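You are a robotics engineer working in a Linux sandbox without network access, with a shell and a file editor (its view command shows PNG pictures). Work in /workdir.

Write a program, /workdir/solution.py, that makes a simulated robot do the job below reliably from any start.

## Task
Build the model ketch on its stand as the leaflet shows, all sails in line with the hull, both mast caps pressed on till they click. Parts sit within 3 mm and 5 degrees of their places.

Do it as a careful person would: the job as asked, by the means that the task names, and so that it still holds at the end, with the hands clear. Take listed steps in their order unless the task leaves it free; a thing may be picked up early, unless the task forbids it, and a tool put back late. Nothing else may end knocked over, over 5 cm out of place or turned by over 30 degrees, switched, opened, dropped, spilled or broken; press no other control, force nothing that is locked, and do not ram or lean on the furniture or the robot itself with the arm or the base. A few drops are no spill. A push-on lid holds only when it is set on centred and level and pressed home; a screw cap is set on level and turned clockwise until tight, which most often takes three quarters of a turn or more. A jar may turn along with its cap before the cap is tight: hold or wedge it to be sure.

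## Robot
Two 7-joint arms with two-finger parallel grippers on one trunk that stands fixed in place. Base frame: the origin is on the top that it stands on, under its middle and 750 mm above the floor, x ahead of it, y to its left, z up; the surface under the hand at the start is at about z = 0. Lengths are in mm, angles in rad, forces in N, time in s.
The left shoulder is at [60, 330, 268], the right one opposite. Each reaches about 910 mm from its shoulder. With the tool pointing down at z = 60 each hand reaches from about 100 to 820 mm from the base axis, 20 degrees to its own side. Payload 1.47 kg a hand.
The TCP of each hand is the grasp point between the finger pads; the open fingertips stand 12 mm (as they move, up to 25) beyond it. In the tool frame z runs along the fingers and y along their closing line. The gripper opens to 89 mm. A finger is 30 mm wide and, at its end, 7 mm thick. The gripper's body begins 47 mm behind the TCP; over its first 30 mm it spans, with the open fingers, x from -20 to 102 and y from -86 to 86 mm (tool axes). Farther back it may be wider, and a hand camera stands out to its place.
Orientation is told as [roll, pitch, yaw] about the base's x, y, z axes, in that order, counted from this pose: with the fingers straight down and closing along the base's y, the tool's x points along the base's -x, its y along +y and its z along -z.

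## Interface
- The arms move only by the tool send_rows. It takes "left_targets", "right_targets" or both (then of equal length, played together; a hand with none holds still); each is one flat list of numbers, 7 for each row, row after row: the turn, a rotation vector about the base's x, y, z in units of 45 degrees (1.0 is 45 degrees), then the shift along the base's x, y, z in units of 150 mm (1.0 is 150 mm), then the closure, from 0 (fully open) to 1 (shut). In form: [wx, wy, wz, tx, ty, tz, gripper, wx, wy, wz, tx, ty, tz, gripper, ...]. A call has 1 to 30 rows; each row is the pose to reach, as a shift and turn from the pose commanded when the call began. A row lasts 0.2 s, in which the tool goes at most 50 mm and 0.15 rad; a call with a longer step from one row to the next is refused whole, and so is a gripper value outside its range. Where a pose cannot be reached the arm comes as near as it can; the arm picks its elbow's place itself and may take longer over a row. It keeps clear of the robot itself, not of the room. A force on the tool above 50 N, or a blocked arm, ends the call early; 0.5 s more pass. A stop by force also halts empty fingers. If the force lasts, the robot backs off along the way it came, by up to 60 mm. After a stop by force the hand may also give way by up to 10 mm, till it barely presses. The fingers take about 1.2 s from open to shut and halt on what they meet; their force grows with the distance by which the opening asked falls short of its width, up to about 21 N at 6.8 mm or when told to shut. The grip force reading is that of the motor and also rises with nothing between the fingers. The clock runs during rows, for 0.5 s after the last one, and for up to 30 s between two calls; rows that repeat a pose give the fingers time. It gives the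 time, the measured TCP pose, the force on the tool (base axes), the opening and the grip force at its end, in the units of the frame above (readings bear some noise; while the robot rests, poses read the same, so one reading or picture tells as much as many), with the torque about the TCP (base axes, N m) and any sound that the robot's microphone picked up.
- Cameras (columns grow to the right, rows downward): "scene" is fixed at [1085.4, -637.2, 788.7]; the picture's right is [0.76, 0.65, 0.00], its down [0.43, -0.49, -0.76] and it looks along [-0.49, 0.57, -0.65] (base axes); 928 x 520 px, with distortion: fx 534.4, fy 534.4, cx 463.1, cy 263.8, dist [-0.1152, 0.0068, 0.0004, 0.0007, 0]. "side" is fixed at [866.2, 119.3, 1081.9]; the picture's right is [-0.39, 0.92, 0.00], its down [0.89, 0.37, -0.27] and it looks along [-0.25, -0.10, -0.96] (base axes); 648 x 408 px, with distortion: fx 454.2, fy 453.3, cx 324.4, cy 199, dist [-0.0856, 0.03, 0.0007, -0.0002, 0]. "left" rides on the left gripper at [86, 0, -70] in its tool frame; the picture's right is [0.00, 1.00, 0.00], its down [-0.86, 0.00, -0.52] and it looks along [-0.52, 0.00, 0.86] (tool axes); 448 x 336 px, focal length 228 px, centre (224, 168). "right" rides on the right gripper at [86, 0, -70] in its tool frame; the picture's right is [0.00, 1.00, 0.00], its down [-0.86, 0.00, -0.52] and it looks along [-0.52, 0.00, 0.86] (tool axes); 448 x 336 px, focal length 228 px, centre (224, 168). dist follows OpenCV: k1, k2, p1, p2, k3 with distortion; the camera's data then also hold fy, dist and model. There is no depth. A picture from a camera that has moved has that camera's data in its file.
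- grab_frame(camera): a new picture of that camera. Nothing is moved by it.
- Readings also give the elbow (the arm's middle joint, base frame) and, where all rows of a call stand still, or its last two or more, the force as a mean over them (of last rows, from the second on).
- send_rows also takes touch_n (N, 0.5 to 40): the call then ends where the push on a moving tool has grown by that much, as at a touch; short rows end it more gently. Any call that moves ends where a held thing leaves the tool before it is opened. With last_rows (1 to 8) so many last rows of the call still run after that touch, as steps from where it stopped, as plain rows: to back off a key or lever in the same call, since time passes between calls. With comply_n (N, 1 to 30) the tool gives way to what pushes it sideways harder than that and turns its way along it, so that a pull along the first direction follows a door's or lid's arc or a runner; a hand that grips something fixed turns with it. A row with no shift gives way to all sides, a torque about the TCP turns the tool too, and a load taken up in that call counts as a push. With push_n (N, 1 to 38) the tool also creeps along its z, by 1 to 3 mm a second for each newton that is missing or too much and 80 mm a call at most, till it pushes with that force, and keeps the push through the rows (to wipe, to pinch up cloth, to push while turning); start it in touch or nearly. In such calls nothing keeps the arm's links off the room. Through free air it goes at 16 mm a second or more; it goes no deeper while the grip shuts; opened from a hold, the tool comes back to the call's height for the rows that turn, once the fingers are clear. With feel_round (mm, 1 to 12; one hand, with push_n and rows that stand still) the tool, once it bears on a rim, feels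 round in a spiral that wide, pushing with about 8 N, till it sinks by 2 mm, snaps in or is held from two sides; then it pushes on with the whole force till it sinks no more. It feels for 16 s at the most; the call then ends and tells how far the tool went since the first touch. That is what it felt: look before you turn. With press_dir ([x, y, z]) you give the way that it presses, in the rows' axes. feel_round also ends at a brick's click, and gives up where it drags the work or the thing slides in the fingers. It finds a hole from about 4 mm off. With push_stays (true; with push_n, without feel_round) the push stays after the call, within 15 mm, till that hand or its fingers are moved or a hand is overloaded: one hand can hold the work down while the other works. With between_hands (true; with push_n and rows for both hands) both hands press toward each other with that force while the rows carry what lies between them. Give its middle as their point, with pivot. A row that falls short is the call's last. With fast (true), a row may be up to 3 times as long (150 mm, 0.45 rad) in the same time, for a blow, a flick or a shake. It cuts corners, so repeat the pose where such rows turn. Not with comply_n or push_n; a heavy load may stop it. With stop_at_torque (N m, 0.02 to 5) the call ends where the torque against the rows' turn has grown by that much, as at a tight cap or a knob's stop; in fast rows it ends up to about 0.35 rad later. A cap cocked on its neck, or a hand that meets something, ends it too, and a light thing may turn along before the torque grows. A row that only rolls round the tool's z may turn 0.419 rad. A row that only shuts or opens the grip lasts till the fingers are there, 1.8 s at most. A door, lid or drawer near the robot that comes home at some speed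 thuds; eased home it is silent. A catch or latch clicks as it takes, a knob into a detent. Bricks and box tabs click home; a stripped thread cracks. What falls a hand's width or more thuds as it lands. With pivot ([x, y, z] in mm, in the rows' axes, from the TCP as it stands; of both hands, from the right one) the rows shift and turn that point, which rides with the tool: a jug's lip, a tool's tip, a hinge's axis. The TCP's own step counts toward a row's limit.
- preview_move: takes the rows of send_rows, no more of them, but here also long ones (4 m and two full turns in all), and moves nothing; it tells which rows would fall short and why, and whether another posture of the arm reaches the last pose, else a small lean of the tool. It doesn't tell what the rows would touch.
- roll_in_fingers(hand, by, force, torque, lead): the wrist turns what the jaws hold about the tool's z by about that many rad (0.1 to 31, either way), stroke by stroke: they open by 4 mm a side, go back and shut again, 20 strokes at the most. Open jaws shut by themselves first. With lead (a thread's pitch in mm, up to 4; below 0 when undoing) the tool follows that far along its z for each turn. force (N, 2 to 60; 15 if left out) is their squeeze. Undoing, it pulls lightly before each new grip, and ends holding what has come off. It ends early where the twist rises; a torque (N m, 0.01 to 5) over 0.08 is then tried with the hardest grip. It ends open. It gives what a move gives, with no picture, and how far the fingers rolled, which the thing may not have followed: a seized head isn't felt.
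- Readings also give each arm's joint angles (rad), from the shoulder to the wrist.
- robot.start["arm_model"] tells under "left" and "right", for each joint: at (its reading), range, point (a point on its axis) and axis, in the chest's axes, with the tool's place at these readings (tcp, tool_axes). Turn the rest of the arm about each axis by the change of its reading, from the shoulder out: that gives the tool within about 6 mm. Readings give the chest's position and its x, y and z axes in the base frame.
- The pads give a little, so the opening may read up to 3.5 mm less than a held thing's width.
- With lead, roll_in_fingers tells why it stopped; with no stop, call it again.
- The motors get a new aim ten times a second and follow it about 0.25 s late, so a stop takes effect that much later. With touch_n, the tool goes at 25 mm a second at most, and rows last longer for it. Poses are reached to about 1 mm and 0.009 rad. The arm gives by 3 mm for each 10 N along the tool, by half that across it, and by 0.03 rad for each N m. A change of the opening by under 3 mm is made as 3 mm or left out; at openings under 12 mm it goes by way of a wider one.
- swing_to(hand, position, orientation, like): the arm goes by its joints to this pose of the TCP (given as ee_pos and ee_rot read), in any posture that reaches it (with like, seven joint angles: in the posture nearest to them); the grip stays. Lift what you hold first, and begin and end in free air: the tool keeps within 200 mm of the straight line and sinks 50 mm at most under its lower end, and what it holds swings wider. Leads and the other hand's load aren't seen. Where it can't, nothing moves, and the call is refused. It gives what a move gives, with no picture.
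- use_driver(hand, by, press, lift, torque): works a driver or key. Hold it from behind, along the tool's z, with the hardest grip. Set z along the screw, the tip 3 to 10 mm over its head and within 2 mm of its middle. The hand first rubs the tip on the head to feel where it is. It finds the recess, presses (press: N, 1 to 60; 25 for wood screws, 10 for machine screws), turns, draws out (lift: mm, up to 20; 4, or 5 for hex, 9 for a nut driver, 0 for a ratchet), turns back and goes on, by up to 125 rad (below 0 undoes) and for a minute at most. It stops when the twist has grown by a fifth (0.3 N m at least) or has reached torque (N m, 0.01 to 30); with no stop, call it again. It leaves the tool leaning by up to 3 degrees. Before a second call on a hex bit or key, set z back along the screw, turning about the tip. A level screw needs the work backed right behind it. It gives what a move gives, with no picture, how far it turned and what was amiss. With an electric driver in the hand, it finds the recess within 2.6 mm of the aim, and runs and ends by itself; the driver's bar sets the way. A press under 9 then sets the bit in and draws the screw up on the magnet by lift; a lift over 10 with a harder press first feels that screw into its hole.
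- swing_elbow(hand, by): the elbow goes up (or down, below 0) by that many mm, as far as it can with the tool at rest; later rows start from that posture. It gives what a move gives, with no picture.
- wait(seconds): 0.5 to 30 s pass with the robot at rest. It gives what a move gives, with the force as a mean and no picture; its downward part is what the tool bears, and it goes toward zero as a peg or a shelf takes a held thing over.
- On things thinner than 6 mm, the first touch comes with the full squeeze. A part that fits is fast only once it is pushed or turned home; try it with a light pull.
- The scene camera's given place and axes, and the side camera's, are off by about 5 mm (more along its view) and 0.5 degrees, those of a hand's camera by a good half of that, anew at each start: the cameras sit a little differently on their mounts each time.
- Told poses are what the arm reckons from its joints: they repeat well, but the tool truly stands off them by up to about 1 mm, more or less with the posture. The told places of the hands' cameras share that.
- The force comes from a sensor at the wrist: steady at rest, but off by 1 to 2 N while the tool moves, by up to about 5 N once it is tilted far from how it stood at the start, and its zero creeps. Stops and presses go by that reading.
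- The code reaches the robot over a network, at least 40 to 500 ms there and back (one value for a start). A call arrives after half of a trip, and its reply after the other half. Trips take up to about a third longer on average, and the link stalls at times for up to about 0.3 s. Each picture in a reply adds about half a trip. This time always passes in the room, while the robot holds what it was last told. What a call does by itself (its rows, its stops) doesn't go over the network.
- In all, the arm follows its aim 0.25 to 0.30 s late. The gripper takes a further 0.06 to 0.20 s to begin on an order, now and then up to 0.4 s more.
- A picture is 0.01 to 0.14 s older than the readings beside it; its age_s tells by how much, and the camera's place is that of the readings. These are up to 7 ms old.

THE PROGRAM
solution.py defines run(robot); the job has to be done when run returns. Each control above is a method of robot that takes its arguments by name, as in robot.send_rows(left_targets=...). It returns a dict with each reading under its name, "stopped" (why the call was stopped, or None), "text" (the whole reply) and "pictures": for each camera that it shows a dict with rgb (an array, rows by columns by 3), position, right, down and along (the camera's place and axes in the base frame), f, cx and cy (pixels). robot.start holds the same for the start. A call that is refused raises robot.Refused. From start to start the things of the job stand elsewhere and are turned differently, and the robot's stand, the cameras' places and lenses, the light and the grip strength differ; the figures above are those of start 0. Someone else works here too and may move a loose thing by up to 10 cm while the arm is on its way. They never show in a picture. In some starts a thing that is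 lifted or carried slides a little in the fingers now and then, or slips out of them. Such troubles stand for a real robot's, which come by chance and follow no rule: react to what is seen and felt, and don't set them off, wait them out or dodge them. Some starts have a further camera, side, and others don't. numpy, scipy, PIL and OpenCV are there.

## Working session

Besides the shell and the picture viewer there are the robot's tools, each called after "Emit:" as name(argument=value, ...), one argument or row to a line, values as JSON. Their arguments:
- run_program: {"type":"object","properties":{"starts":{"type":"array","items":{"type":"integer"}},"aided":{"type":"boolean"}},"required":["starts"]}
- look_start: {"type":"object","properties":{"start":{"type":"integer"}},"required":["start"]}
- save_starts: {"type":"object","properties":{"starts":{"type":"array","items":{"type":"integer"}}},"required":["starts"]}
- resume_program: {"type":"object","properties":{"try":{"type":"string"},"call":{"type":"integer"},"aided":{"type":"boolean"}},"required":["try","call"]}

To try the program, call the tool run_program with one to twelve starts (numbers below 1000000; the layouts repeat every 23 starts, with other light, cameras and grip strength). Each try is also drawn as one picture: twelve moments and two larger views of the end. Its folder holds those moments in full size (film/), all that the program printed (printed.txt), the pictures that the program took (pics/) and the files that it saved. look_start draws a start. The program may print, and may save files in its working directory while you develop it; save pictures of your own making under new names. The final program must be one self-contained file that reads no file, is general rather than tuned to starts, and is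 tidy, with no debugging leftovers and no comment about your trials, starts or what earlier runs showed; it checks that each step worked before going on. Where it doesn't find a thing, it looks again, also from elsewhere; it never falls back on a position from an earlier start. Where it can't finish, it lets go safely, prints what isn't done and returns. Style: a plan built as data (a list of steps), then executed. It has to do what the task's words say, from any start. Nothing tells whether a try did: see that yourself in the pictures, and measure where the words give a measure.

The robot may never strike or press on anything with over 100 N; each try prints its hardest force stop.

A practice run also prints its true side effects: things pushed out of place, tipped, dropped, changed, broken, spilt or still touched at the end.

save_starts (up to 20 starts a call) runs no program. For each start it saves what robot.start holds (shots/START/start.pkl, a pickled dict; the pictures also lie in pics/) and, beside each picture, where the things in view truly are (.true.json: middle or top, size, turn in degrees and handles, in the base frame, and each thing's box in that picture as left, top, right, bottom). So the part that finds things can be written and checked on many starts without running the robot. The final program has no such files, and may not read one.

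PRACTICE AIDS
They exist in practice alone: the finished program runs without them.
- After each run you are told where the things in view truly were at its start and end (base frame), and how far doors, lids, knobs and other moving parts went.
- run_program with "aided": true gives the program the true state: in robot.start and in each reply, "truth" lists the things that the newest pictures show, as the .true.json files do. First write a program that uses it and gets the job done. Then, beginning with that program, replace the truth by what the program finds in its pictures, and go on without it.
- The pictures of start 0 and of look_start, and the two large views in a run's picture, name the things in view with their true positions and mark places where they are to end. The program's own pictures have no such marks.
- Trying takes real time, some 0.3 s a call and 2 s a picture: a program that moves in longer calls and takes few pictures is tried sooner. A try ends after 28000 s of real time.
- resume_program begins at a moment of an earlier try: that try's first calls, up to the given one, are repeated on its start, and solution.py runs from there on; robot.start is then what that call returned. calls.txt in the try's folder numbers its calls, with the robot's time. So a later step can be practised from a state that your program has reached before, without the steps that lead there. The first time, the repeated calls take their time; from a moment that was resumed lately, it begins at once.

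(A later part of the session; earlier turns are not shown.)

```bash
cd /workdir/dev; cat p1_core.py p2_parts.py p3_view.py
```

```text
"""Builds the model ketch on its stand, step by step as the leaflet shows."""
import itertools
import operator
from contextlib import suppress
from dataclasses import dataclass, field, replace
from functools import cache, cached_property

import cv2
import numpy as np
from scipy.spatial import ConvexHull, cKDTree
from scipy.spatial.transform import Rotation

# ---------------------------------------------------------------- frames (mm, 4 x 4 poses)

EX, EY, EZ = np.eye(3)
TOOL_DOWN = np.diag([-1.0, 1.0, -1.0, 1.0])
FAR = 20.0  # clearances are not told apart beyond this


def unit(v):
    v = np.asarray(v, float)
    return v / np.maximum(np.linalg.norm(v, axis=-1, keepdims=True), 1e-12)


def shift(x=0.0, y=0.0, z=0.0):
    pose = np.eye(4)
    pose[:3, 3] = x, y, z
    return pose


def turn(axis, degrees=None):
    """A turn about an axis; without degrees, the axis is a rotation vector in rad."""
    vector = np.asarray(axis, float) if degrees is None else unit(axis) * np.radians(degrees)
    pose = np.eye(4)
    pose[:3, :3] = cv2.Rodrigues(vector)[0]
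    return pose


def twist(d):
    """The pose for a shift (mm) and a rotation vector (degrees)."""
    return shift(*d[:3]) @ turn(np.radians(d[3:6]))


def inv(pose):
    out = np.eye(4)
    out[:3, :3] = pose[:3, :3].T
    out[:3, 3] = -pose[:3, :3].T @ pose[:3, 3]
    return out


def apply(pose, points):
    return np.asarray(points, float) @ pose[:3, :3].T + pose[:3, 3]


def rotvec(pose):
    return Rotation.from_matrix(pose[:3, :3]).as_rotvec()


def gap(a, b):
    """How far two poses are apart: mm and degrees."""
    return np.linalg.norm(a[:3, 3] - b[:3, 3]), np.degrees(np.linalg.norm(rotvec(inv(a) @ b)))


def angle(u, v):
    return np.degrees(np.arccos(np.clip(unit(u) @ unit(v), -1, 1)))


def between(a, b, s):
    pose = turn(rotvec(b @ inv(a)) * s) @ a
    pose[:3, 3] = a[:3, 3] + (b[:3, 3] - a[:3, 3]) * s
    return pose


def align(u, v):
    """The least turn that takes direction u to direction v."""
    axis = np.cross(unit(u), unit(v))
    if np.linalg.norm(axis) < 1e-6:
        axis = np.cross(u, EX if abs(unit(u)[0]) < 0.9 else EY)
    return turn(axis, angle(u, v))


def about(point, rotation):
    return shift(*point) @ rotation @ shift(*-np.asarray(point, float))


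def heading(pose):
    return np.degrees(np.arctan2(pose[1, 0], pose[0, 0]))


def flat(pose, z):
    """A pose made level, at a height."""
    return shift(*pose[:2, 3], z) @ turn(EZ, heading(pose))


# ---------------------------------------------------------------- shapes

class Solid:
    """A convex body lofted through rings of corners. A flat one (one ring) is a mere outline."""

    def __init__(self, rings, colour=None, drawn=True, creased=True):
        rings = np.asarray(rings, float)
        self.colour, self.drawn = colour, drawn
        self.corners = rings.reshape(-1, 3)
        count, size = rings.shape[:2]
        ring, step = np.arange(size), (np.arange(size) + 1) % size
        ends = [unit(np.cross(r - r.mean(0), r[step] - r.mean(0)).sum(0)) for r in (rings[0], rings[-1])]
        if count == 1:
            self.planes = None
            self.edges = np.c_[ring, step]
            self.normals = np.tile(ends[0], (size, 2, 1))
            self.sharp = np.ones(size, bool)
            return
        hand = np.sign(ends[0] @ (rings[-1].mean(0) - rings[0].mean(0)))
        sides = hand * unit(np.cross(rings[1:, step] - rings[:-1], rings[1:] - rings[:-1, step]))
        bands = np.concatenate([np.tile(-hand * ends[0], (1, size, 1)), sides, np.tile(hand * ends[1], (1, size, 1))])
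        edges = [np.c_[ring, step] + k * size for k in range(count)]
        normals = [np.stack([bands[k], bands[k + 1]], 1) for k in range(count)]
        edges += [np.c_[ring, ring + size] + k * size for k in range(count - 1)]
        normals += [np.stack([sides[k], sides[k, ring - 1]], 1) for k in range(count - 1)]
        self.edges, self.normals = np.concatenate(edges), np.concatenate(normals)
        self.sharp = creased & ((self.normals[:, 0] * self.normals[:, 1]).sum(1) < 0.6)
        self.planes = np.unique(ConvexHull(self.corners).equations.round(4), axis=0)
        self.middle = (self.corners.min(0) + self.corners.max(0)) / 2
        self.radius = np.linalg.norm(self.corners - self.middle, axis=1).max()

    def depth(self, points):
        """How far points lie inside (below 0: at least so far outside)."""
        return -(points @ self.planes[:, :3].T + self.planes[:, 3]).max(1)

    def hides(self, eye, points, slack):
        """Which of the points this body hides from the eye."""
        rays = points - eye
        along = np.clip(rays @ (self.middle - eye) / (rays * rays).sum(1), 0, 1)
        near = np.flatnonzero(np.linalg.norm(eye + rays * along[:, None] - self.middle, axis=1) < self.radius + 3)
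        hidden = np.zeros(len(points), bool)
        if len(near):
            rate = rays[near] @ self.planes[:, :3].T
            rate[rate == 0] = 1e-9
            cut = -(self.planes[:, :3] @ eye + self.planes[:, 3] + slack) / rate
            enter = np.where(rate < 0, cut, 0).max(1)
            hidden[near] = enter < np.where(rate > 0, cut, 1).min(1).clip(max=1)
        return hidden


def rectangle(x0, x1, y0, y1, z):
    return [(x0, y0, z), (x1, y0, z), (x1, y1, z), (x0, y1, z)]


def circle(x, y, z, radius, corners=20):
    a = np.linspace(0, 2 * np.pi, corners, endpoint=False)
    radius = radius * 2 / (1 + np.cos(np.pi / corners))
    return np.c_[x + radius * np.cos(a), y + radius * np.sin(a), np.full(corners, z)]


def box(x0, x1, half, z0, z1, colour, y=0.0, **more):
    return Solid([rectangle(x0, x1, y - half, y + half, z) for z in (z0, z1)], colour, **more)


def lathe(x, profile, colour, y=0.0, pose=np.eye(4), **more):
    """A round body from pairs of height and radius."""
    return Solid([apply(pose, circle(x, y, z, r)) for z, r in profile], colour, **more)


def plate(outline, half, colour, **more):
    """A plate in the plane y = 0 from pairs of x and z."""
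    return Solid([[(x, y, z) for x, z in outline] for y in (-half, half)], colour, **more)


def mark(outline):
    return Solid([outline])


class Shape:
    """A rigid thing made of solids, with sample points on its edges and on its skin."""

    def __init__(self, *solids, spacing=2.0):
        self.solids, self.spacing = [s for s in solids if s.planes is not None], spacing
        self.planes = np.concatenate([s.planes for s in self.solids])
        self.first_planes = np.cumsum([0] + [len(s.planes) for s in self.solids[:-1]])
        self.corners = np.concatenate([s.corners for s in solids])
        low, high = self.corners.min(0), self.corners.max(0)
        self.middle, self.size = (low + high) / 2, high - low
        self.radius = np.linalg.norm(self.corners - self.middle, axis=1).max()
        starts = np.cumsum([0] + [len(s.corners) for s in solids])
        drawn = [(s, start) for s, start in zip(solids, starts) if s.drawn]
        edges = np.concatenate([s.edges + start for s, start in drawn])
        spans = self.corners[edges[:, 1]] - self.corners[edges[:, 0]]
        lengths = np.linalg.norm(spans, axis=1)
        counts = np.where(lengths > 0.3, np.maximum(1, np.round(lengths / spacing)), 0).astype(int)
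        owner = np.repeat(np.arange(len(edges)), counts)
        self.ends = edges[owner]
        self.share = np.concatenate([(np.arange(n) + 0.5) / max(n, 1) for n in counts])[:, None]
        self.points = self.corners[self.ends[:, 0]] + spans[owner] * self.share
        self.tangents = unit(spans)[owner]
        self.lengths = (lengths / np.maximum(counts, 1))[owner]
        self.normals = np.concatenate([s.normals for s, _ in drawn])[owner]
        self.sharp = np.concatenate([s.sharp for s, _ in drawn])[owner]

    @cached_property
    def centroid(self):
        cones = [(s.corners[ConvexHull(s.corners).simplices], s.middle) for s in self.solids]
        return np.average(np.concatenate([(bases.sum(1) + tip) / 4 for bases, tip in cones]), 0,
                          np.concatenate([np.abs(np.linalg.det(bases - tip)) for bases, tip in cones]))

    @cached_property
    def skin(self):
        """Points all over the surface, and the solid that each belongs to."""
        pitch, points, owners = 1.5 * self.spacing, [], []
        for k, solid in enumerate(self.solids):
            found = [solid.corners]
            for triangle in solid.corners[ConvexHull(solid.corners).simplices]:
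                n = int(np.ptp(triangle, axis=0).max() / pitch * 1.5) + 1
                i, j = np.triu_indices(n + 1)
                found.append(np.c_[i, j - i, n - j] @ triangle / n)
            found = np.concatenate(found)
            found = found[np.unique(np.floor(found / pitch), axis=0, return_index=True)[1]]
            points.append(found)
            owners.append(np.full(len(found), k))
        return np.concatenate(points), np.concatenate(owners)

    @cached_property
    def facets(self):
        """Points strewn evenly over the surface, and the normal at each."""
        hulls, dice = [ConvexHull(solid.corners) for solid in self.solids], np.random.default_rng(0)
        triangles = np.concatenate([hull.points[hull.simplices] for hull in hulls])
        areas = np.linalg.norm(np.cross(triangles[:, 1] - triangles[:, 0], triangles[:, 2] - triangles[:, 0]), axis=1)
        chosen = np.searchsorted(np.cumsum(areas), (np.arange(160) + 0.5) / 160 * areas.sum())
        points = (triangles[chosen] * dice.dirichlet((1, 1, 1), 160)[..., None]).sum(1)
        return points, np.concatenate([hull.equations[:, :3] for hull in hulls])[chosen]

    def distance(self, points):
        """How near the nearest of the points comes to the shape (below 0: inside)."""
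        points = points[(np.abs(points - self.middle) < self.size / 2 + FAR).all(1)]
        if not len(points):
            return FAR
        heights = self.planes[:, :3] @ points.T + self.planes[:, 3:]
        return min(FAR, np.maximum.reduceat(heights, self.first_planes).min())

    def hides(self, eye, points, slack):
        hidden = np.zeros(len(points), bool)
        for solid in self.solids:
            rest = np.flatnonzero(~hidden)
            hidden[rest] = solid.hides(eye, points[rest], slack)
        return hidden

    def outline(self, eye):
        """The edge samples that an eye at this place (in the shape's frame) sees."""
        facing = np.einsum("nij,nj->ni", self.normals, eye - self.points) > 0
        index = np.flatnonzero((facing[:, 0] != facing[:, 1]) | (self.sharp & facing[:, 0]))
        return index[~self.hides(eye, self.points[index], 0.12)]


# ---------------------------------------------------------------- the hand

def finger_tip(opening):
    """How far the fingertips stand beyond the TCP."""
    return np.sqrt(55.0 ** 2 - (opening / 2 - 8.9) ** 2) - 30.0


def finger_poses(opening):
    return [turn(EZ, a) @ shift(0, opening / 2, finger_tip(opening)) for a in (0, 180)]


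PAD = [(-13, -1.7), (13, -1.7), (14.3, -3), (14.3, -36), (13, -37.2), (-13, -37.2), (-14.3, -36), (-14.3, -3)]
FINGER = Shape(Solid([[(x, y, z) for x, z in PAD] for y in (0.1, 2.1)], creased=False),
               box(-15.4, 15.4, 2.5, -39, -1.9, None, 4.6, creased=False), box(-7.9, 7.9, 3.4, -48, -11.9, None, 10.5, creased=False),
               Solid([[(x, y, z) for y, z in ((4, -40), (14, -37), (51, -59), (43, -85), (0, -85))] for x in (-18, 18)],
                     drawn=False))
FINGER_BULK = Shape(box(-15.5, 15.5, 3.5, -45, 0, None, 3.5), *FINGER.solids[2:])
LENS = (86, 0, -70)
PALM = Shape(Solid([rectangle(-24, 24, -50, 50, -45), rectangle(-38, 38, -50, 50, -150)]),
             lathe(0, [(-292, 38), (-150, 38)], None), box(-53, -26, 17, -114, -76, None), box(-10, 10, 10, -177, -155, None, -46),
             plate([(72, -80), (94, -60), (108, -84), (86, -101)], 15, None),
             plate([(36, -115), (78, -86), (86, -96), (36, -128)], 6, None), spacing=20)


# ---------------------------------------------------------------- the kit (x to the bow, z up, as built)

@dataclass
class Pinch:
    """Where the pads may bear on a part, and how wide it is there."""
    point: tuple
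    width: float
    across: tuple = (0, 1, 0)
    cost: float = 0.0
    skews: tuple = (0,)  # by how many degrees the jaws may sit askew on it, to fetch the part from afar


class Makeshift(Pinch):
    """A pinch that does not serve to fit a part, but only to fetch it or to turn it over."""


@dataclass(eq=False)
class Kind:
    """What is known of a part."""
    shape: Shape
    pinches: list = ()
    symmetry: int = 1  # how many turns about its z leave it the same
    entry: float = 0.0  # how far it travels from first meeting its seat till it is home
    way: tuple = (0, 0, -1)  # the direction of that travel
    berth: tuple = (0, 0, 0)  # by how much it is kept to one side till that travel begins
    holder: np.ndarray = None  # its pose in the tray's holder, if it comes in one
    draw: float = 0.0  # how far it has to be drawn up to be clear of that holder
    firm: float = 2.5  # the push (N) at which it counts as stopped
    snap: float = 0.0  # the last of its travel, for which it has to be pressed
    play: float = 4.5  # the degrees by which it may seem turned in its seat
    pivot: tuple = None  # the point about which it can lean or turn in its seat
    sheet: tuple = None  # where it is held to trim it, if it turns freely about its z
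    rests: tuple = ()  # the sides that it may lie on, if not all on which it is steady
    sure: float = 0.42  # the likeness from which no better fit need be looked for
    in_hand: float = 0.42  # the agreement that it has in the hand, if it is plainly seen there
    tints: np.ndarray = None  # seen from above and from below

    @property
    def large(self):
        return self.shape.radius > 40

    @property
    def broad(self):
        return np.median(self.shape.size) > 60

    @property
    def least(self):
        """The least likeness that it has in its seat."""
        return 0.33 if self.large else 0.15

    @property
    def swivels(self):
        return self.sheet is not None


def waterline(stern, bow, beam, transom, stem, z):
    u = np.linspace(-1, 1, 21)
    half = np.where(u < 0, beam - (beam - transom) * np.abs(u) ** 2.25, beam - (beam - stem) * np.abs(u) ** 2.6)
    side = np.c_[np.interp(u, (-1, 1), (stern, bow)), -half, np.full(21, z)]
    return np.r_[side, side[::-1] * (1, -1, 1)]


def lens(length, width, z):
    u = np.linspace(-1, 1, 13)
    side = np.c_[u * length, -0.3 - width * (1 - np.abs(u) ** 2.28), np.full(13, z)]
    return np.r_[side, side[::-1] * (1, -1, 1)]


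def mast(height):
    shape = Shape(lathe(0, [(0, 1.7), (4, 3.85), (height - 24, 3.85)], "orange"),
                  lathe(0, [(height - 24, 3.85), (height - 4, 3.85), (height, 1.7)], "white"))
    return shape, [Pinch((0, 0, height - 20), 7.7), Pinch((0, 0, height - 50), 7.7, cost=0.5), Makeshift((0, 0, 0.3 * height), 7.7, cost=2)]
< truncated lines 349-394 >
...9.4, 3.2), (28, 3.2)], "brass"), hollow(14.8, 11.8))
HATCH = Shape(Solid([rectangle(-w, w, -w, w, z) for z, w in ((0, 10.9), (11.8, 10.9), (14, 9.8))], "green"), hollow(7.8, 7.8))
DINGHY = Shape(Solid([lens(26.8, 11.3, 0), lens(26.3, 11.4, 7.8), lens(23.7, 8.25, 13.5), lens(20.5, 0.4, 17.3)], "yellow"),
               hollow(12.8, 5.8))
CASK = Shape(lathe(0, [(0, 7.8), (6, 8), (14, 8), (19.9, 7.15)], "oak"), mark(circle(0, 0, 0, 3.7)[::-1]))
BUOY = Shape(lathe(0, [(4.2 * (1 - np.cos(a)), 7.7 + 4.2 * np.sin(a)) for a in np.linspace(0, np.pi, 7)], "buoy"),
             mark(circle(0, 0, 5, 3.7)))
DOME, DOME_RADIUS = (0, 0, 11.5), 7.45
CAP = Shape(lathe(0, [(0, DOME_RADIUS), *[(DOME[2] + DOME_RADIUS * np.sin(a), DOME_RADIUS * np.cos(a)) for a in np.radians((0, 27, 54, 78))]], "brass"),
            mark(circle(0, 0, 0, 5.8)[::-1]))
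FORESAIL = Shape(box(-8, 8, 1.5, 0, 21, "canvas"), plate([(-39.4, 23), (99.5, 17), (-39.3, 151.1)], 1.5, "canvas"))

KINDS = {
    "red hull": Kind(RED_HULL, [*hull_pinches(22, 54), Makeshift((-3, 0, 16), 48, cost=3), Makeshift((60, 0, 30), 8, EX, 8)],
                     entry=12, sure=0.6, in_hand=0.6),
    "blue hull": Kind(BLUE_HULL, [*hull_pinches(-3, 57.8), Makeshift((-3, 0, -18), 55.4, cost=3), Makeshift((50, 0, 14), 15.6, EX, 5)],
                      entry=10, sure=0.48, in_hand=0.48),
    "rudder": Kind(RUDDER, [Pinch((-8, 0, 21), 11.8), *[Makeshift((-22.9, y, -28), 22.6, EX, 3) for y in (-2, 2)],
                            Makeshift((24, 0, 23.1), 4.2, EZ, 6), Makeshift((-21, 0, -20), 4, cost=6)],
                   entry=12.5, berth=(-7, 0, 0), holder=shift(-335, -100, 45), draw=15, firm=0.9),
    "bowsprit": Kind(BOWSPRIT, [Pinch((54, 0, 1), 8)], entry=32, way=(-1, 0, 0), holder=shift(277, -100, 14), rests=(-EZ,)),
    "cask": Kind(CASK, [Pinch((0, 0, 12), 16.1), Pinch((0, 0, 16), 16.1, cost=1), Pinch((0, 0, 10), 20, EZ, 2)], ROUND, entry=8.4),
    "cabin": Kind(CABIN, [Pinch((0, 0, 11), 30.8), Pinch((0, 0, 11), 36.6, EX, 1)], 2, entry=5, sure=0.36),
    "dinghy": Kind(DINGHY, [Pinch((0, 0, 7), 23.8), Pinch((0, 0, 6), 53, EX, 2), Makeshift((0, 0, 3), 23.8, cost=1)], 2, entry=5),
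    "hatch": Kind(HATCH, [Pinch((0, 0, 8), 22.1), *[Makeshift((5, 0, z), 22.1, cost=1) for z in (3, 10)]], 4, entry=5),
    "lifebuoy": Kind(BUOY, [Pinch((0, 0, 4.2), 23.8)], ROUND, entry=9, play=12, rests=(-EZ,), sure=0.36),
    "short mast": Kind(*mast(120), ROUND, entry=24, holder=shift(-380, -25, 0), draw=24, pivot=(0, 0, 12)),
    "long mast": Kind(*mast(196), ROUND, entry=24, holder=shift(410, -25, 0), draw=24, pivot=(0, 0, 12)),
    "small sail": Kind(*sail(80, [(-6, 12.7), (-83.1, 14), (-56.5, 104.6), (-6, 77.4)], "tan"), entry=96,
                       holder=shift(-245, 5, 0), draw=80, pivot=(0, 0, 40), sheet=(-52, 0, 92), sure=0.52),
    "large sail": Kind(*sail(94, [(-6, 13.5), (-127, 16), (-89.8, 130.3), (-6, 90.8)], "tan"), entry=172,
                       holder=shift(-220, 90, 0), draw=94, pivot=(0, 0, 40), sheet=(-78, 0, 118), sure=0.52),
    "topsail": Kind(*sail(63, [(-6, 3.3), (-84.1, 41), (-6, 62)], "canvas"), entry=78,
                    holder=shift(410, 90, 0), draw=63, pivot=(0, 0, 40), sheet=(-70, 0, 34), sure=0.52),
    "foresail": Kind(FORESAIL, [*[Pinch((x, 0, z), 3) for x, z in ((15, 80), (35, 60), (-5, 100))], Makeshift((70, 0, 30), 3, cost=4),
                                *[Makeshift((0, y, 7), 16, EX, 3) for y in (-1.5, 1.5)]], entry=16,
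                     holder=shift(270, 10, 0), draw=16, sure=0.52),
    "mizzen cap": Kind(CAP, [Pinch((0, 0, 7), 15.1), Pinch((0, 0, 9.5), 19, EZ, 4), Makeshift((0, 0, 11), 15.1, cost=1)], ROUND,
                       entry=12, snap=2.5, play=12),
}
KINDS["main cap"] = KINDS["mizzen cap"]

TINTS = {  # brightness, redness and yellowness, as logarithms and counted from the board's grey
    "red hull": (-0.2, 0.7, 0.4), "blue hull": (-0.16, 0.19, 0.38), "rudder": (-0.1, 0.2, 0.22), "bowsprit": (-0.18, 0.32, 0.64),
    "cask": (-0.34, 0.22, 0.37), "cabin": (-0.3, 0.19, 0.17), "dinghy": (-0.15, 0.18, 1.02), "hatch": (-0.42, -0.42, 0.04),
    "lifebuoy": (-0.13, 0.42, 0.42), "short mast": (-0.15, 0.28, 0.55), "long mast": (-0.15, 0.28, 0.6),
    "small sail": (-0.65, 0.55, 0.68), "large sail": (-0.65, 0.55, 0.68), "topsail": (0, 0.07, 0.17), "foresail": (0, 0.07, 0.17),
    "main cap": (-0.42, 0.2, 0.7),
}
UNDERSIDE_TINTS = {"blue hull": (-0.55, -0.31, -0.59)}
for name, tint in TINTS.items():
    KINDS[name].tints = np.array([tint, UNDERSIDE_TINTS.get(name, tint)])

BOARD_HEIGHT = 11.0
BOARD = Shape(box(-405, 435, 170, -BOARD_HEIGHT, 0, "grey", -50), spacing=8)
BOARD_RIM = Shape(*[box(x - 4, x + 4, 174, -BOARD_HEIGHT, 5, None, -50) for x in (-405, 435)],
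                  *[box(-405, 435, 4, -BOARD_HEIGHT, 5, None, y) for y in (-220, 120)], spacing=50)
STAND = Shape(box(-99.5, 99.5, 39.6, 0, 17.3, "slate"),
              *[lathe(x, [(17.3, 9.6), (30, 7.7)], "brass") for x in (-45, 45)],
              *[lathe(x, [(30, 3.4), (40.5, 3.4), (42, 2.2)], "brass") for x in (-45, 45)], spacing=3)
TRAY = Shape(*BOARD.solids, *STAND.solids, spacing=6)
HOLDERS = Shape(
    *[lathe(x, [(0, 13), (24, 13)], "teak", -25) for x in (-380, 410)], box(-342.8, -327.2, 7.6, 0, 57, "teak", -100),
    box(256.7, 283.3, 7.4, 0, 16, "teak", 10), *[box(x - 3, x + 3, 11, 0, 10, "teak", -100) for x in (291, 335)],
    *[lathe(x, [(0, 3.8), (height, 3.8)], "teak", y, drawn=False)
      for x, y, height in ((-245, 5, 60), (-220, 90, 60), (410, 90, 50))])
LEANING = turn(EY, 63.2)
LEAFLET_RIM = Shape(box(-170, 8, 220, 0, 6, None), spacing=50)
LEAFLET = Shape(Solid([apply(LEANING, rectangle(-303, 0, -210.4, 210.4, z)) for z in (-3, 0)], "white"),
                box(-165, 0, 212, 0, 2, "white", drawn=False),
                *[mark(apply(LEANING, rectangle(-98.5 - 87.6 * row, -10.9 - 87.6 * row, 100 * column, 100 * column + 100, 0.1)))
                  for row in range(3) for column in range(-2, 2) if (row + column) % 2], spacing=8)


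# ---------------------------------------------------------------- pictures and fitting

def camera_pose(picture):
    pose = np.eye(4)
    axes = np.array([picture[k] for k in ("right", "down", "along")], float).T
    pose[:3, :3] = Rotation.from_matrix(axes).as_matrix()
    pose[:3, 3] = picture["position"]
    return pose


@dataclass(eq=False)
class Body:
    """A pose that can be fitted: a part, or a camera's mount. It is told in its carrier's frame."""
    pose: np.ndarray
    shape: Shape = None
    name: str = ""
    carrier: str = None
    pivot: tuple = None  # the point that it turns about in a fit, if not its middle

    @property
    def centre(self):
        return apply(self.pose, self.pivot or (self.shape.middle if self.shape else (0, 0, 0)))


def obscured(eye, points, blockers, place=lambda body: body.pose):
    """Which points lie behind one of the blocking bodies."""
    hidden = np.zeros(len(points), bool)
    rays = unit(points - eye)
    for other in blockers:
        pose = place(other)
        to_middle = apply(pose, other.shape.middle) - eye
        near = ~hidden & (to_middle @ to_middle - (rays @ to_middle) ** 2 < (other.shape.radius + 3) ** 2)
        if near.any():
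            back = inv(pose)
            hidden[near] = other.shape.hides(apply(back, eye), apply(back, points[near]), -1.0 if other.name == "finger" else 0.3)
    return hidden


def grain_of(image):
    """The direction of the edges at each pixel, as the cosine and sine of twice its angle; 0 where there are none."""
    du, dv = (cv2.Sobel(image, cv2.CV_32F, k, 1 - k, scale=1 / 8) for k in (1, 0))
    uu, vv, uv = (du * du).sum(2), (dv * dv).sum(2), (du * dv).sum(2)
    return np.dstack([uu - vv, 2 * uv]) / (cv2.dilate(uu + vv, np.ones((3, 3))) + 1.5)[..., None]


def grain_across(normals):
    return np.c_[normals[:, 0] ** 2 - normals[:, 1] ** 2, 2 * normals[:, 0] * normals[:, 1]]


def paint(mask, outlines):
    for pixels in outlines:
        if len(pixels) > 2:
            cv2.fillConvexPoly(mask, cv2.convexHull(np.int32(pixels.clip(-2000, 2000) * 8)), 1, shift=3)
    return mask


class View:
    """A picture with its camera: a mount on a tool that stood at a known pose."""

    def __init__(self, picture, mount, tool=np.eye(4), side=None, opening=None):
        self.mount, self.tool, self.side, self.opening = mount, tool, side, opening
        self.focal = np.array([picture["f"], picture.get("fy", picture["f"])], float)
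        self.centre = np.array([picture["cx"], picture["cy"]], float) - 0.5
        rgb = np.ascontiguousarray(picture["rgb"])
        if picture.get("dist") is not None:
            matrix = np.array([[self.focal[0], 0, self.centre[0]], [0, self.focal[1], self.centre[1]], [0, 0, 1]])
            rgb = cv2.undistort(rgb, matrix, np.asarray(picture["dist"], float))
        self.rgb = rgb
        self.size = np.array(rgb.shape[1::-1])
        smooth = cv2.GaussianBlur(rgb.astype(np.float32), (0, 0), 0.7)
        self.image = smooth @ np.float32([[0.17, 0.8, 0], [0.17, -0.8, 0.8], [0.17, 0, -0.8]])
        self.grains, self.grey = {}, np.zeros(3)

    @property
    def pose(self):
        return self.tool @ self.mount.pose

    def place(self, body):
        """A body's pose in the camera's frame."""
        return inv(self.mount.pose if body.carrier == self.side and self.side else self.pose) @ body.pose

    def pixels(self, points):
        """Pixels of points given in the camera's frame."""
        return points[..., :2] / np.maximum(points[..., 2:], 1e-3) * self.focal + self.centre

    def project(self, points):
        return self.pixels(apply(inv(self.pose), points))

    def inside(self, pixels, border=3):
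        return ((pixels > border) & (pixels < self.size - 1 - border)).all(-1)

    def remoteness(self, points):
        """How far off points on the table are, counted the more the flatter they are seen."""
        rays = self.pose[:3, 3] - points
        return np.linalg.norm(rays, axis=-1) / unit(rays)[..., 2]

    def shows(self, points, limit=np.inf, blockers=()):
        """Which points on the table are in plain sight, and not too remote."""
        hidden = obscured(np.zeros(3), apply(inv(self.pose), points), [*blockers, *fingers_of(self)], self.place)
        return self.inside(self.project(points), 12) & ~hidden & (self.remoteness(points) < limit)

    def sample(self, pixels, image=None):
        """The image's values at pixels given as a 2-D array of (u, v)."""
        pixels = pixels.astype(np.float32)
        return cv2.remap(self.image if image is None else image, pixels[..., 0], pixels[..., 1],
                         cv2.INTER_LINEAR, borderMode=cv2.BORDER_REPLICATE)

    def edges(self, body, blockers=()):
        """A body's visible edge samples: index, pixel, normal in the picture and length in pixels."""
        pose = self.place(body)
        index = body.shape.outline(inv(pose)[:3, 3])
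        points = apply(pose, body.shape.points[index])
        keep = (points[:, 2] > 20) & self.inside(self.pixels(points))
        index, points = index[keep], points[keep]
        keep = ~obscured(np.zeros(3), points, [b for b in blockers if b is not body], self.place)
        index, points = index[keep], points[keep]
        pixels = self.pixels(points)
        along = self.pixels(points + body.shape.tangents[index] @ pose[:3, :3].T * 0.1) - pixels
        lengths = np.linalg.norm(along, axis=1) * 10 * body.shape.lengths[index]
        return index, pixels, unit(along)[:, ::-1] * (1, -1), lengths

    def contrast(self, pixels, normals, offsets):
        """The strength of the colour step across edges, at offsets (pixels) along their normals."""
        lines = pixels[:, None] + normals[:, None] * np.asarray(offsets)[None, :, None]
        across, along = 0.5 * normals[:, None], normals[:, None, ::-1] * (1, -1)
        step = sum(self.sample(lines + across + k * along) - self.sample(lines - across + k * along) for k in (-1, 0, 1))
        return np.linalg.norm(step, axis=2) / 3

    def match(self, pixels, normals, reach):
        """For each edge sample, the offset of the likeliest edge in the picture and the trust in it."""
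        offsets = np.arange(-reach - 1, reach + 1.01, 0.5)
        strength = self.contrast(pixels, normals, offsets)
        before, here, after = strength[:, :-2], strength[:, 1:-1], strength[:, 2:]
        worth = (here >= before) * (here > after) * here / (here + 8) * np.exp(-0.5 * (offsets[1:-1] / reach) ** 2)
        rows, best = np.arange(len(pixels)), worth.argmax(1)
        a, b, c = before[rows, best], here[rows, best], after[rows, best]
        offset = offsets[best + 1] + 0.25 * np.clip((a - c) / np.minimum(a - 2 * b + c, -1e-6), -1, 1)
        return offset, (worth[rows, best] > 0) * b ** 2 / (b ** 2 + 16)

    def grain(self, blur):
        if blur not in self.grains:
            grain = grain_of(self.image)
            self.grains[blur] = cv2.GaussianBlur(grain, (0, 0), blur) * max(1, 0.8 * blur) if blur else grain
        return self.grains[blur]

    def cover(self, bodies):
        """The pixels that bodies cover, as ones."""
        solids = [apply(self.place(body), solid.corners) for body in bodies for solid in body.shape.solids]
        return paint(np.zeros(self.size[::-1], np.float32), [self.pixels(corners[corners[:, 2] > 15]) for corners in solids])

    def tints(self):
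        """Each pixel's brightness, redness and yellowness, as logarithms and counted from the board's grey."""
        return np.float32(np.log(self.rgb + 8.0) @ [[1 / 3, 1, 0.5], [1 / 3, -1, 0.5], [1 / 3, 0, -1]] - self.grey)

    def balance(self, tray, bodies, otherwise):
        """Reads the board's grey, if enough of the board shows."""
        pixels = self.project(apply(tray, grid((400, 150, 0), 12) + BOARD.middle * (1, 1, 0)))
        u, v = pixels[self.inside(pixels)].astype(int).T
        free = self.cover([*bodies, *fingers_of(self)])[v, u] == 0
        self.grey = self.grey + np.median(self.tints()[v[free], u[free]], 0) if free.sum() > 30 else otherwise

    def support(self, body, shifts, blockers, blur):
        """The length (pixels) of a body's outline that lies on edges, for each shift of it, and its whole length."""
        index, _, normals, lengths = self.edges(body, [*blockers, *fingers_of(self)] if body.name != "finger" else [])
        if not len(index):
            return np.zeros(len(shifts)), 0.0
        whole, skip = lengths.sum(), 1 + len(index) // 250 if len(shifts) > 1 else 1
        index, normals, lengths = index[::skip], normals[::skip], lengths[::skip]
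        place = self.place(body)
        moves = shifts @ (place[:3, :3] @ body.pose[:3, :3].T).T
        pixels = self.pixels(np.float32(apply(place, body.shape.points[index])) + np.float32(moves)[:, None])
        wanted = grain_across(normals) * lengths[:, None]
        return self.sample(pixels, self.grain(blur)).reshape(len(shifts), -1) @ wanted.ravel() * whole / lengths.sum(), whole
```

```bash
cd /workdir/dev; cat p4_fit.py p5_arm.py
```

```text
def fingers_of(view):
    """The two fingers of the hand that carries a view's camera."""
    if view.side is None:
        return []
    return [Body(pose, FINGER, "finger", view.side) for pose in finger_poses(view.opening)]


STILL = np.zeros((1, 3))
RESTING = (3, 3, 0.7, 1, 1, 3)  # how far a part that stands somewhere may be off, in mm and degrees
PROPPED = (4, 4, 4, 6, 6, 6)
HELD = (0.8, 0.3, 0.6, 0.8, 1.0, 0.8)
first = operator.itemgetter(0)


def grid(reach, step):
    """Shifts that fill a box."""
    axes = [np.arange(-int(r / step), int(r / step) + 1) * step for r in reach]
    return np.stack(np.meshgrid(*axes), -1).reshape(-1, 3)


def agreement(terms, blockers=(), shifts=STILL, blur=0):
    """The share of the bodies' outlines that lies on edges in their views, for each shift of the bodies."""
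    found = [view.support(body, shifts, blockers, blur) for view, body in terms]
    return sum(f[0] for f in found) / (sum(f[1] for f in found) + 25)


def fit(terms, free, blockers=(), reaches=(6, 4, 3, 2, 2)):
    """Moves the free bodies till their edges lie on those in the pictures.

    terms: pairs of view and body. free: for each body, how far it may be off in shift (mm) and
    turn (degrees), in its carrier's axes. Gives the spread that is left for each body.
    """
    bodies = list(free)
    before = [b.pose.copy() for b in bodies]
    pivots = [b.centre for b in bodies]
    spread = np.concatenate([free[b] for b in bodies]).astype(float).clip(1e-3)
    change = np.zeros(len(spread))

    def set_pose(k, d):
        bodies[k].pose = about(pivots[k], twist(d)) @ before[k]

    for reach in reaches:
        found = []
        for view, body in terms:
            hiding = [] if body.name == "finger" else [*blockers, *fingers_of(view)]
            index, pixels, normals, lengths = view.edges(body, hiding)
            if len(index):
                offset, trust = view.match(pixels, normals, reach)
                found.append((view, body, body.shape.points[index], pixels + normals * offset[:, None], normals,
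                              trust * np.minimum(lengths, 4)))

        def miss(view, body, points, targets, normals, _):
            return ((view.pixels(apply(view.place(body), points)) - targets) * normals).sum(1)

        for _ in range(2):
            hessian, slope = np.diag(spread ** -2), change / spread ** 2
            for term in found:
                misses = miss(*term)
                jacobian = np.zeros((len(misses), len(change)))
                for k, body in enumerate(bodies):
                    if body is term[1] or body is term[0].mount:
                        for j in range(6):
                            set_pose(k, change[6 * k:6 * k + 6] + 0.01 * np.eye(6)[j])
                            jacobian[:, 6 * k + j] = (miss(*term) - misses) / 0.01
                        set_pose(k, change[6 * k:6 * k + 6])
                weights = 0.5 * term[5] / (1 + (misses / (0.33 * reach)) ** 2) ** 2
                hessian += jacobian.T @ (jacobian * weights[:, None])
                slope = slope + jacobian.T @ (weights * misses)
            change -= np.linalg.solve(hessian, slope)
            for k in range(len(bodies)):
                set_pose(k, change[6 * k:6 * k + 6])
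    left = np.sqrt(np.diag(np.linalg.inv(hessian)))
    return {body: left[6 * k:6 * k + 6] for k, body in enumerate(bodies)}


def sweep(body, views, blockers, poses, reach, coarseness=1.0):
    """Tries a body at each of the poses, shifted within a box. Gives the best agreement and pose for each, best first."""
    body.pose = poses[0]
    pixel = min(np.linalg.norm(apply(view.place(body), body.shape.middle)) / view.focal[0] for view in views)
    shifts = grid(reach, 1.5 * pixel * coarseness)
    shun = 0.02 * ((shifts / np.maximum(reach, 1e-3)) ** 2).sum(1)
    tried = []
    for body.pose in poses:
        scores = agreement([(view, body) for view in views], blockers, shifts, coarseness) - shun
        tried.append((scores.max(), shift(*shifts[scores.argmax()]) @ body.pose))
    return sorted(tried, key=first, reverse=True)


def seek(body, views, blockers, poses, reach, spread, keep=3, coarseness=1.0):
    """Leaves a body where it fits best, near one of the poses. Gives its agreement."""
    terms, fitted = [(view, body) for view in views], []
    for _, body.pose in sweep(body, views, blockers, poses, reach, coarseness)[:keep]:
        fit(terms, {body: spread}, blockers, (4, 3, 2, 2))
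        fitted.append((agreement(terms, blockers)[0], body.pose))
    score, body.pose = max(fitted, key=first)
    return score


def track(body, views, blockers, spread, reach, turns=((0, 0, 0),)):
    """Fits a body where it is believed to be, unless it fits much better a little way off. Gives its agreement."""
    terms, believed, middle = [(view, body) for view in views], body.pose, body.centre
    fit(terms, {body: spread}, blockers, (4, 3, 2, 2))
    score, near = agreement(terms, blockers)[0], body.pose
    poses = [about(middle, turn(np.radians(degrees))) @ believed for degrees in turns]
    other = seek(body, views, blockers, poses, reach, np.maximum(spread, np.r_[np.abs(reach) / 4, np.ptp(turns, axis=0) / 8]), 2)
    if other > max(score + 0.08, 0.35):
        return other
    body.pose = near
    return score


# ---------------------------------------------------------------- the arms

UPPER_ARM, FOREARM, FOREARM_KINK, WRIST_OFFSET, HAND_LENGTH = 297.7, 351.3, np.radians(12.75), 76.0, 246.8
FULL_OPENING = 88.8
BACK_OFF = 60.0


class Setback(Exception):
    """Something did not go as planned; it may be worth another try."""


def dot(u, v):
    return (u * v).sum(-1, keepdims=True)


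class Posture:
    """How an arm with its elbow up stands at tool poses (one, or an array of them)."""

    def __init__(self, shoulder, poses):
        axis = poses[..., :3, 2]
        self.shoulder = shoulder
        self.hub = poses[..., :3, 3] - HAND_LENGTH * axis
        forearm = unit(self.hub - shoulder) * (1, 1, 0)
        for _ in range(6):
            out = unit(forearm - axis * dot(forearm, axis))
            self.wrist = self.hub - WRIST_OFFSET * out
            ahead = unit(self.wrist - shoulder)
            span = dot(self.wrist - shoulder, ahead)
            up = unit(EZ - ahead * ahead[..., 2:])
            along = (UPPER_ARM ** 2 - FOREARM ** 2 + span ** 2) / (2 * span)
            self.elbow = shoulder + ahead * along + up * np.sqrt((UPPER_ARM ** 2 - along ** 2).clip(0))
            chord = unit(self.wrist - self.elbow)
            forearm = chord * np.cos(FOREARM_KINK) + unit(chord * dot(up, chord) - up) * np.sin(FOREARM_KINK)
        self.span = span[..., 0]
        self.bend = np.degrees(np.arccos(dot(forearm, axis).clip(-1, 1)))[..., 0]
        x = poses[..., :3, 0]
        self.wind = np.degrees(np.arctan2(dot(np.cross(out, x), axis), dot(out, x)))[..., 0]
        self.axle = unit(np.cross(forearm, axis))
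        self.roll = np.degrees(np.arccos(dot(self.axle, np.cross(up, ahead)).clip(-1, 1)))[..., 0]

    def possible(self, slack=0):
        return ((self.span < 640 + slack) & (self.span > 230 - slack) & (self.bend > 17 - slack) & (self.bend < 160 + slack)
                & (self.roll < 95 + slack))

    @property
    def strain(self):
        """A cost that grows toward the arm's limits, and is infinite beyond them."""
        cost = ((self.span - 590).clip(0) / 25) ** 2 + ((np.abs(self.wind) - 125).clip(0) / 20) ** 2
        cost += ((40 - self.bend).clip(0) / 15) ** 2 + (self.roll / 60) ** 2
        return np.where(self.possible() & (np.abs(self.wind) < 162), cost, np.inf)


def closure_for(opening):
    return float(np.clip(1 - opening / FULL_OPENING, 0, 1))


class Arm:
    """One arm with its gripper and its camera."""

    def __init__(self, robot, side):
        self.robot, self.side = robot, side
        joint = robot.start["arm_model"][side]["point"][0]
        self.shoulder = np.asarray(robot.start["chest position"]) + joint
        self.offset = np.zeros(3)  # what its told places lack
        self.clicks = 0  # how many were heard while it moved
        self.read(robot.start)
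        self.aim = self.pose  # the pose last commanded, from which rows count
        self.closure = closure_for(self.opening)
        self.mount = Body(inv(self.pose) @ camera_pose(robot.start["pictures"][side]))
        self.first_view = self.view(robot.start["pictures"][side])
        self.held = None
        self.source = None  # where the held part can go back to: a pose, the shift that takes it out, and its support there
        self.hold = None  # the held part's pose and a view of it, as last made sure of

    def read(self, reply):
        def reading(name):
            return np.asarray(reply[f"{self.side}_{name}"], float)

        self.pose = shift(*reading("ee_pos") + self.offset)
        self.pose[:3, :3] = Rotation.from_euler("xyz", reading("ee_rot")).as_matrix()
        self.pose = self.pose @ TOOL_DOWN
        self.opening, self.force = float(reading("opening")), reading("ft_force")
        self.joints = reading("joint angles")
        self.wind = np.degrees(self.joints[6]) * (1 if self.side == "right" else -1)
        self.elbow, self.reply = reading("elbow"), reply
        self.clicks += any(sound in str(reply.get("heard")) for sound in ("click", "snap"))

    def send(self, poses, **options):
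        """Plays up to 30 poses as rows. Tells why they were stopped, if they were."""
        rows = [[*rotvec(pose @ inv(self.aim)) * 4 / np.pi, *(pose - self.aim)[:3, 3] / 150, self.closure] for pose in poses]
        try:
            self.read(self.robot.send_rows(**{f"{self.side}_targets": np.ravel(rows).tolist()}, **options))
        except self.robot.Refused as refusal:
            raise Setback(f"a move was refused: {refusal}") from refusal
        astray = self.reply["stopped"] or max(gap(poses[-1], self.pose)) > 2.5
        self.aim = self.pose if astray else between(poses[-1], self.pose, 0.2)
        if self.held and ("left the tool" in (self.reply["stopped"] or "") or self.opening < 1):
            raise Setback(f"the {self.let_loose().name} slipped out")
        return self.reply["stopped"]

    def let_loose(self):
        """Notes that the held part is on its own again, and gives it."""
        part, self.held = self.held, None
        part.pose, part.carrier = self.pose @ part.pose, None
        return part

    def play(self, poses, **options):
        for start in range(0, len(poses), 30):
            stopped = self.send(poses[start:start + 30], **options)
            if stopped:
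                return stopped
        return None

    def follow(self, waypoints, step=40.0, **options):
        """Goes through poses on straight lines."""
        poses, last = [], self.aim
        for pose in waypoints:
            distance, degrees = gap(last, pose)
            count = int(max(distance / step, degrees / 7.5)) + 1
            poses += [between(last, pose, (k + 1) / count) for k in range(count)]
            last = pose
        return self.play(poses, **options)

    def travel(self, poses):
        """Plays a long way in pieces, and keeps the elbow up between them, since it tends to drift."""
        for start in range(0, len(poses), 8):
            sag = Posture(self.shoulder, self.pose).elbow[2] - self.elbow[2]
            if sag > 6:
                with suppress(self.robot.Refused):
                    self.read(self.robot.swing_elbow(hand=self.side, by=sag + 20))
            stopped = self.follow(poses[start:start + 8])
            if stopped:
                return stopped
        return None

    def grip(self, opening):
        self.closure = closure_for(opening)
        self.send([self.aim])

    def back_off(self):
        """Draws the hand back along its fingers, as far as the arm can."""
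        poses = stack(lambda back: self.aim @ shift(z=-back), np.linspace(15, BACK_OFF, 4))
        self.follow(list(itertools.takewhile(lambda pose: Posture(self.shoulder, pose).possible(8), poses)))

    def settle(self):
        self.send([self.aim] * 2)

    def view(self, picture):
        return View(picture, self.mount, self.pose, self.side, self.opening)

    def look(self):
        self.settle()
        return self.view(self.robot.grab_frame(camera=self.side)["pictures"][self.side])
```

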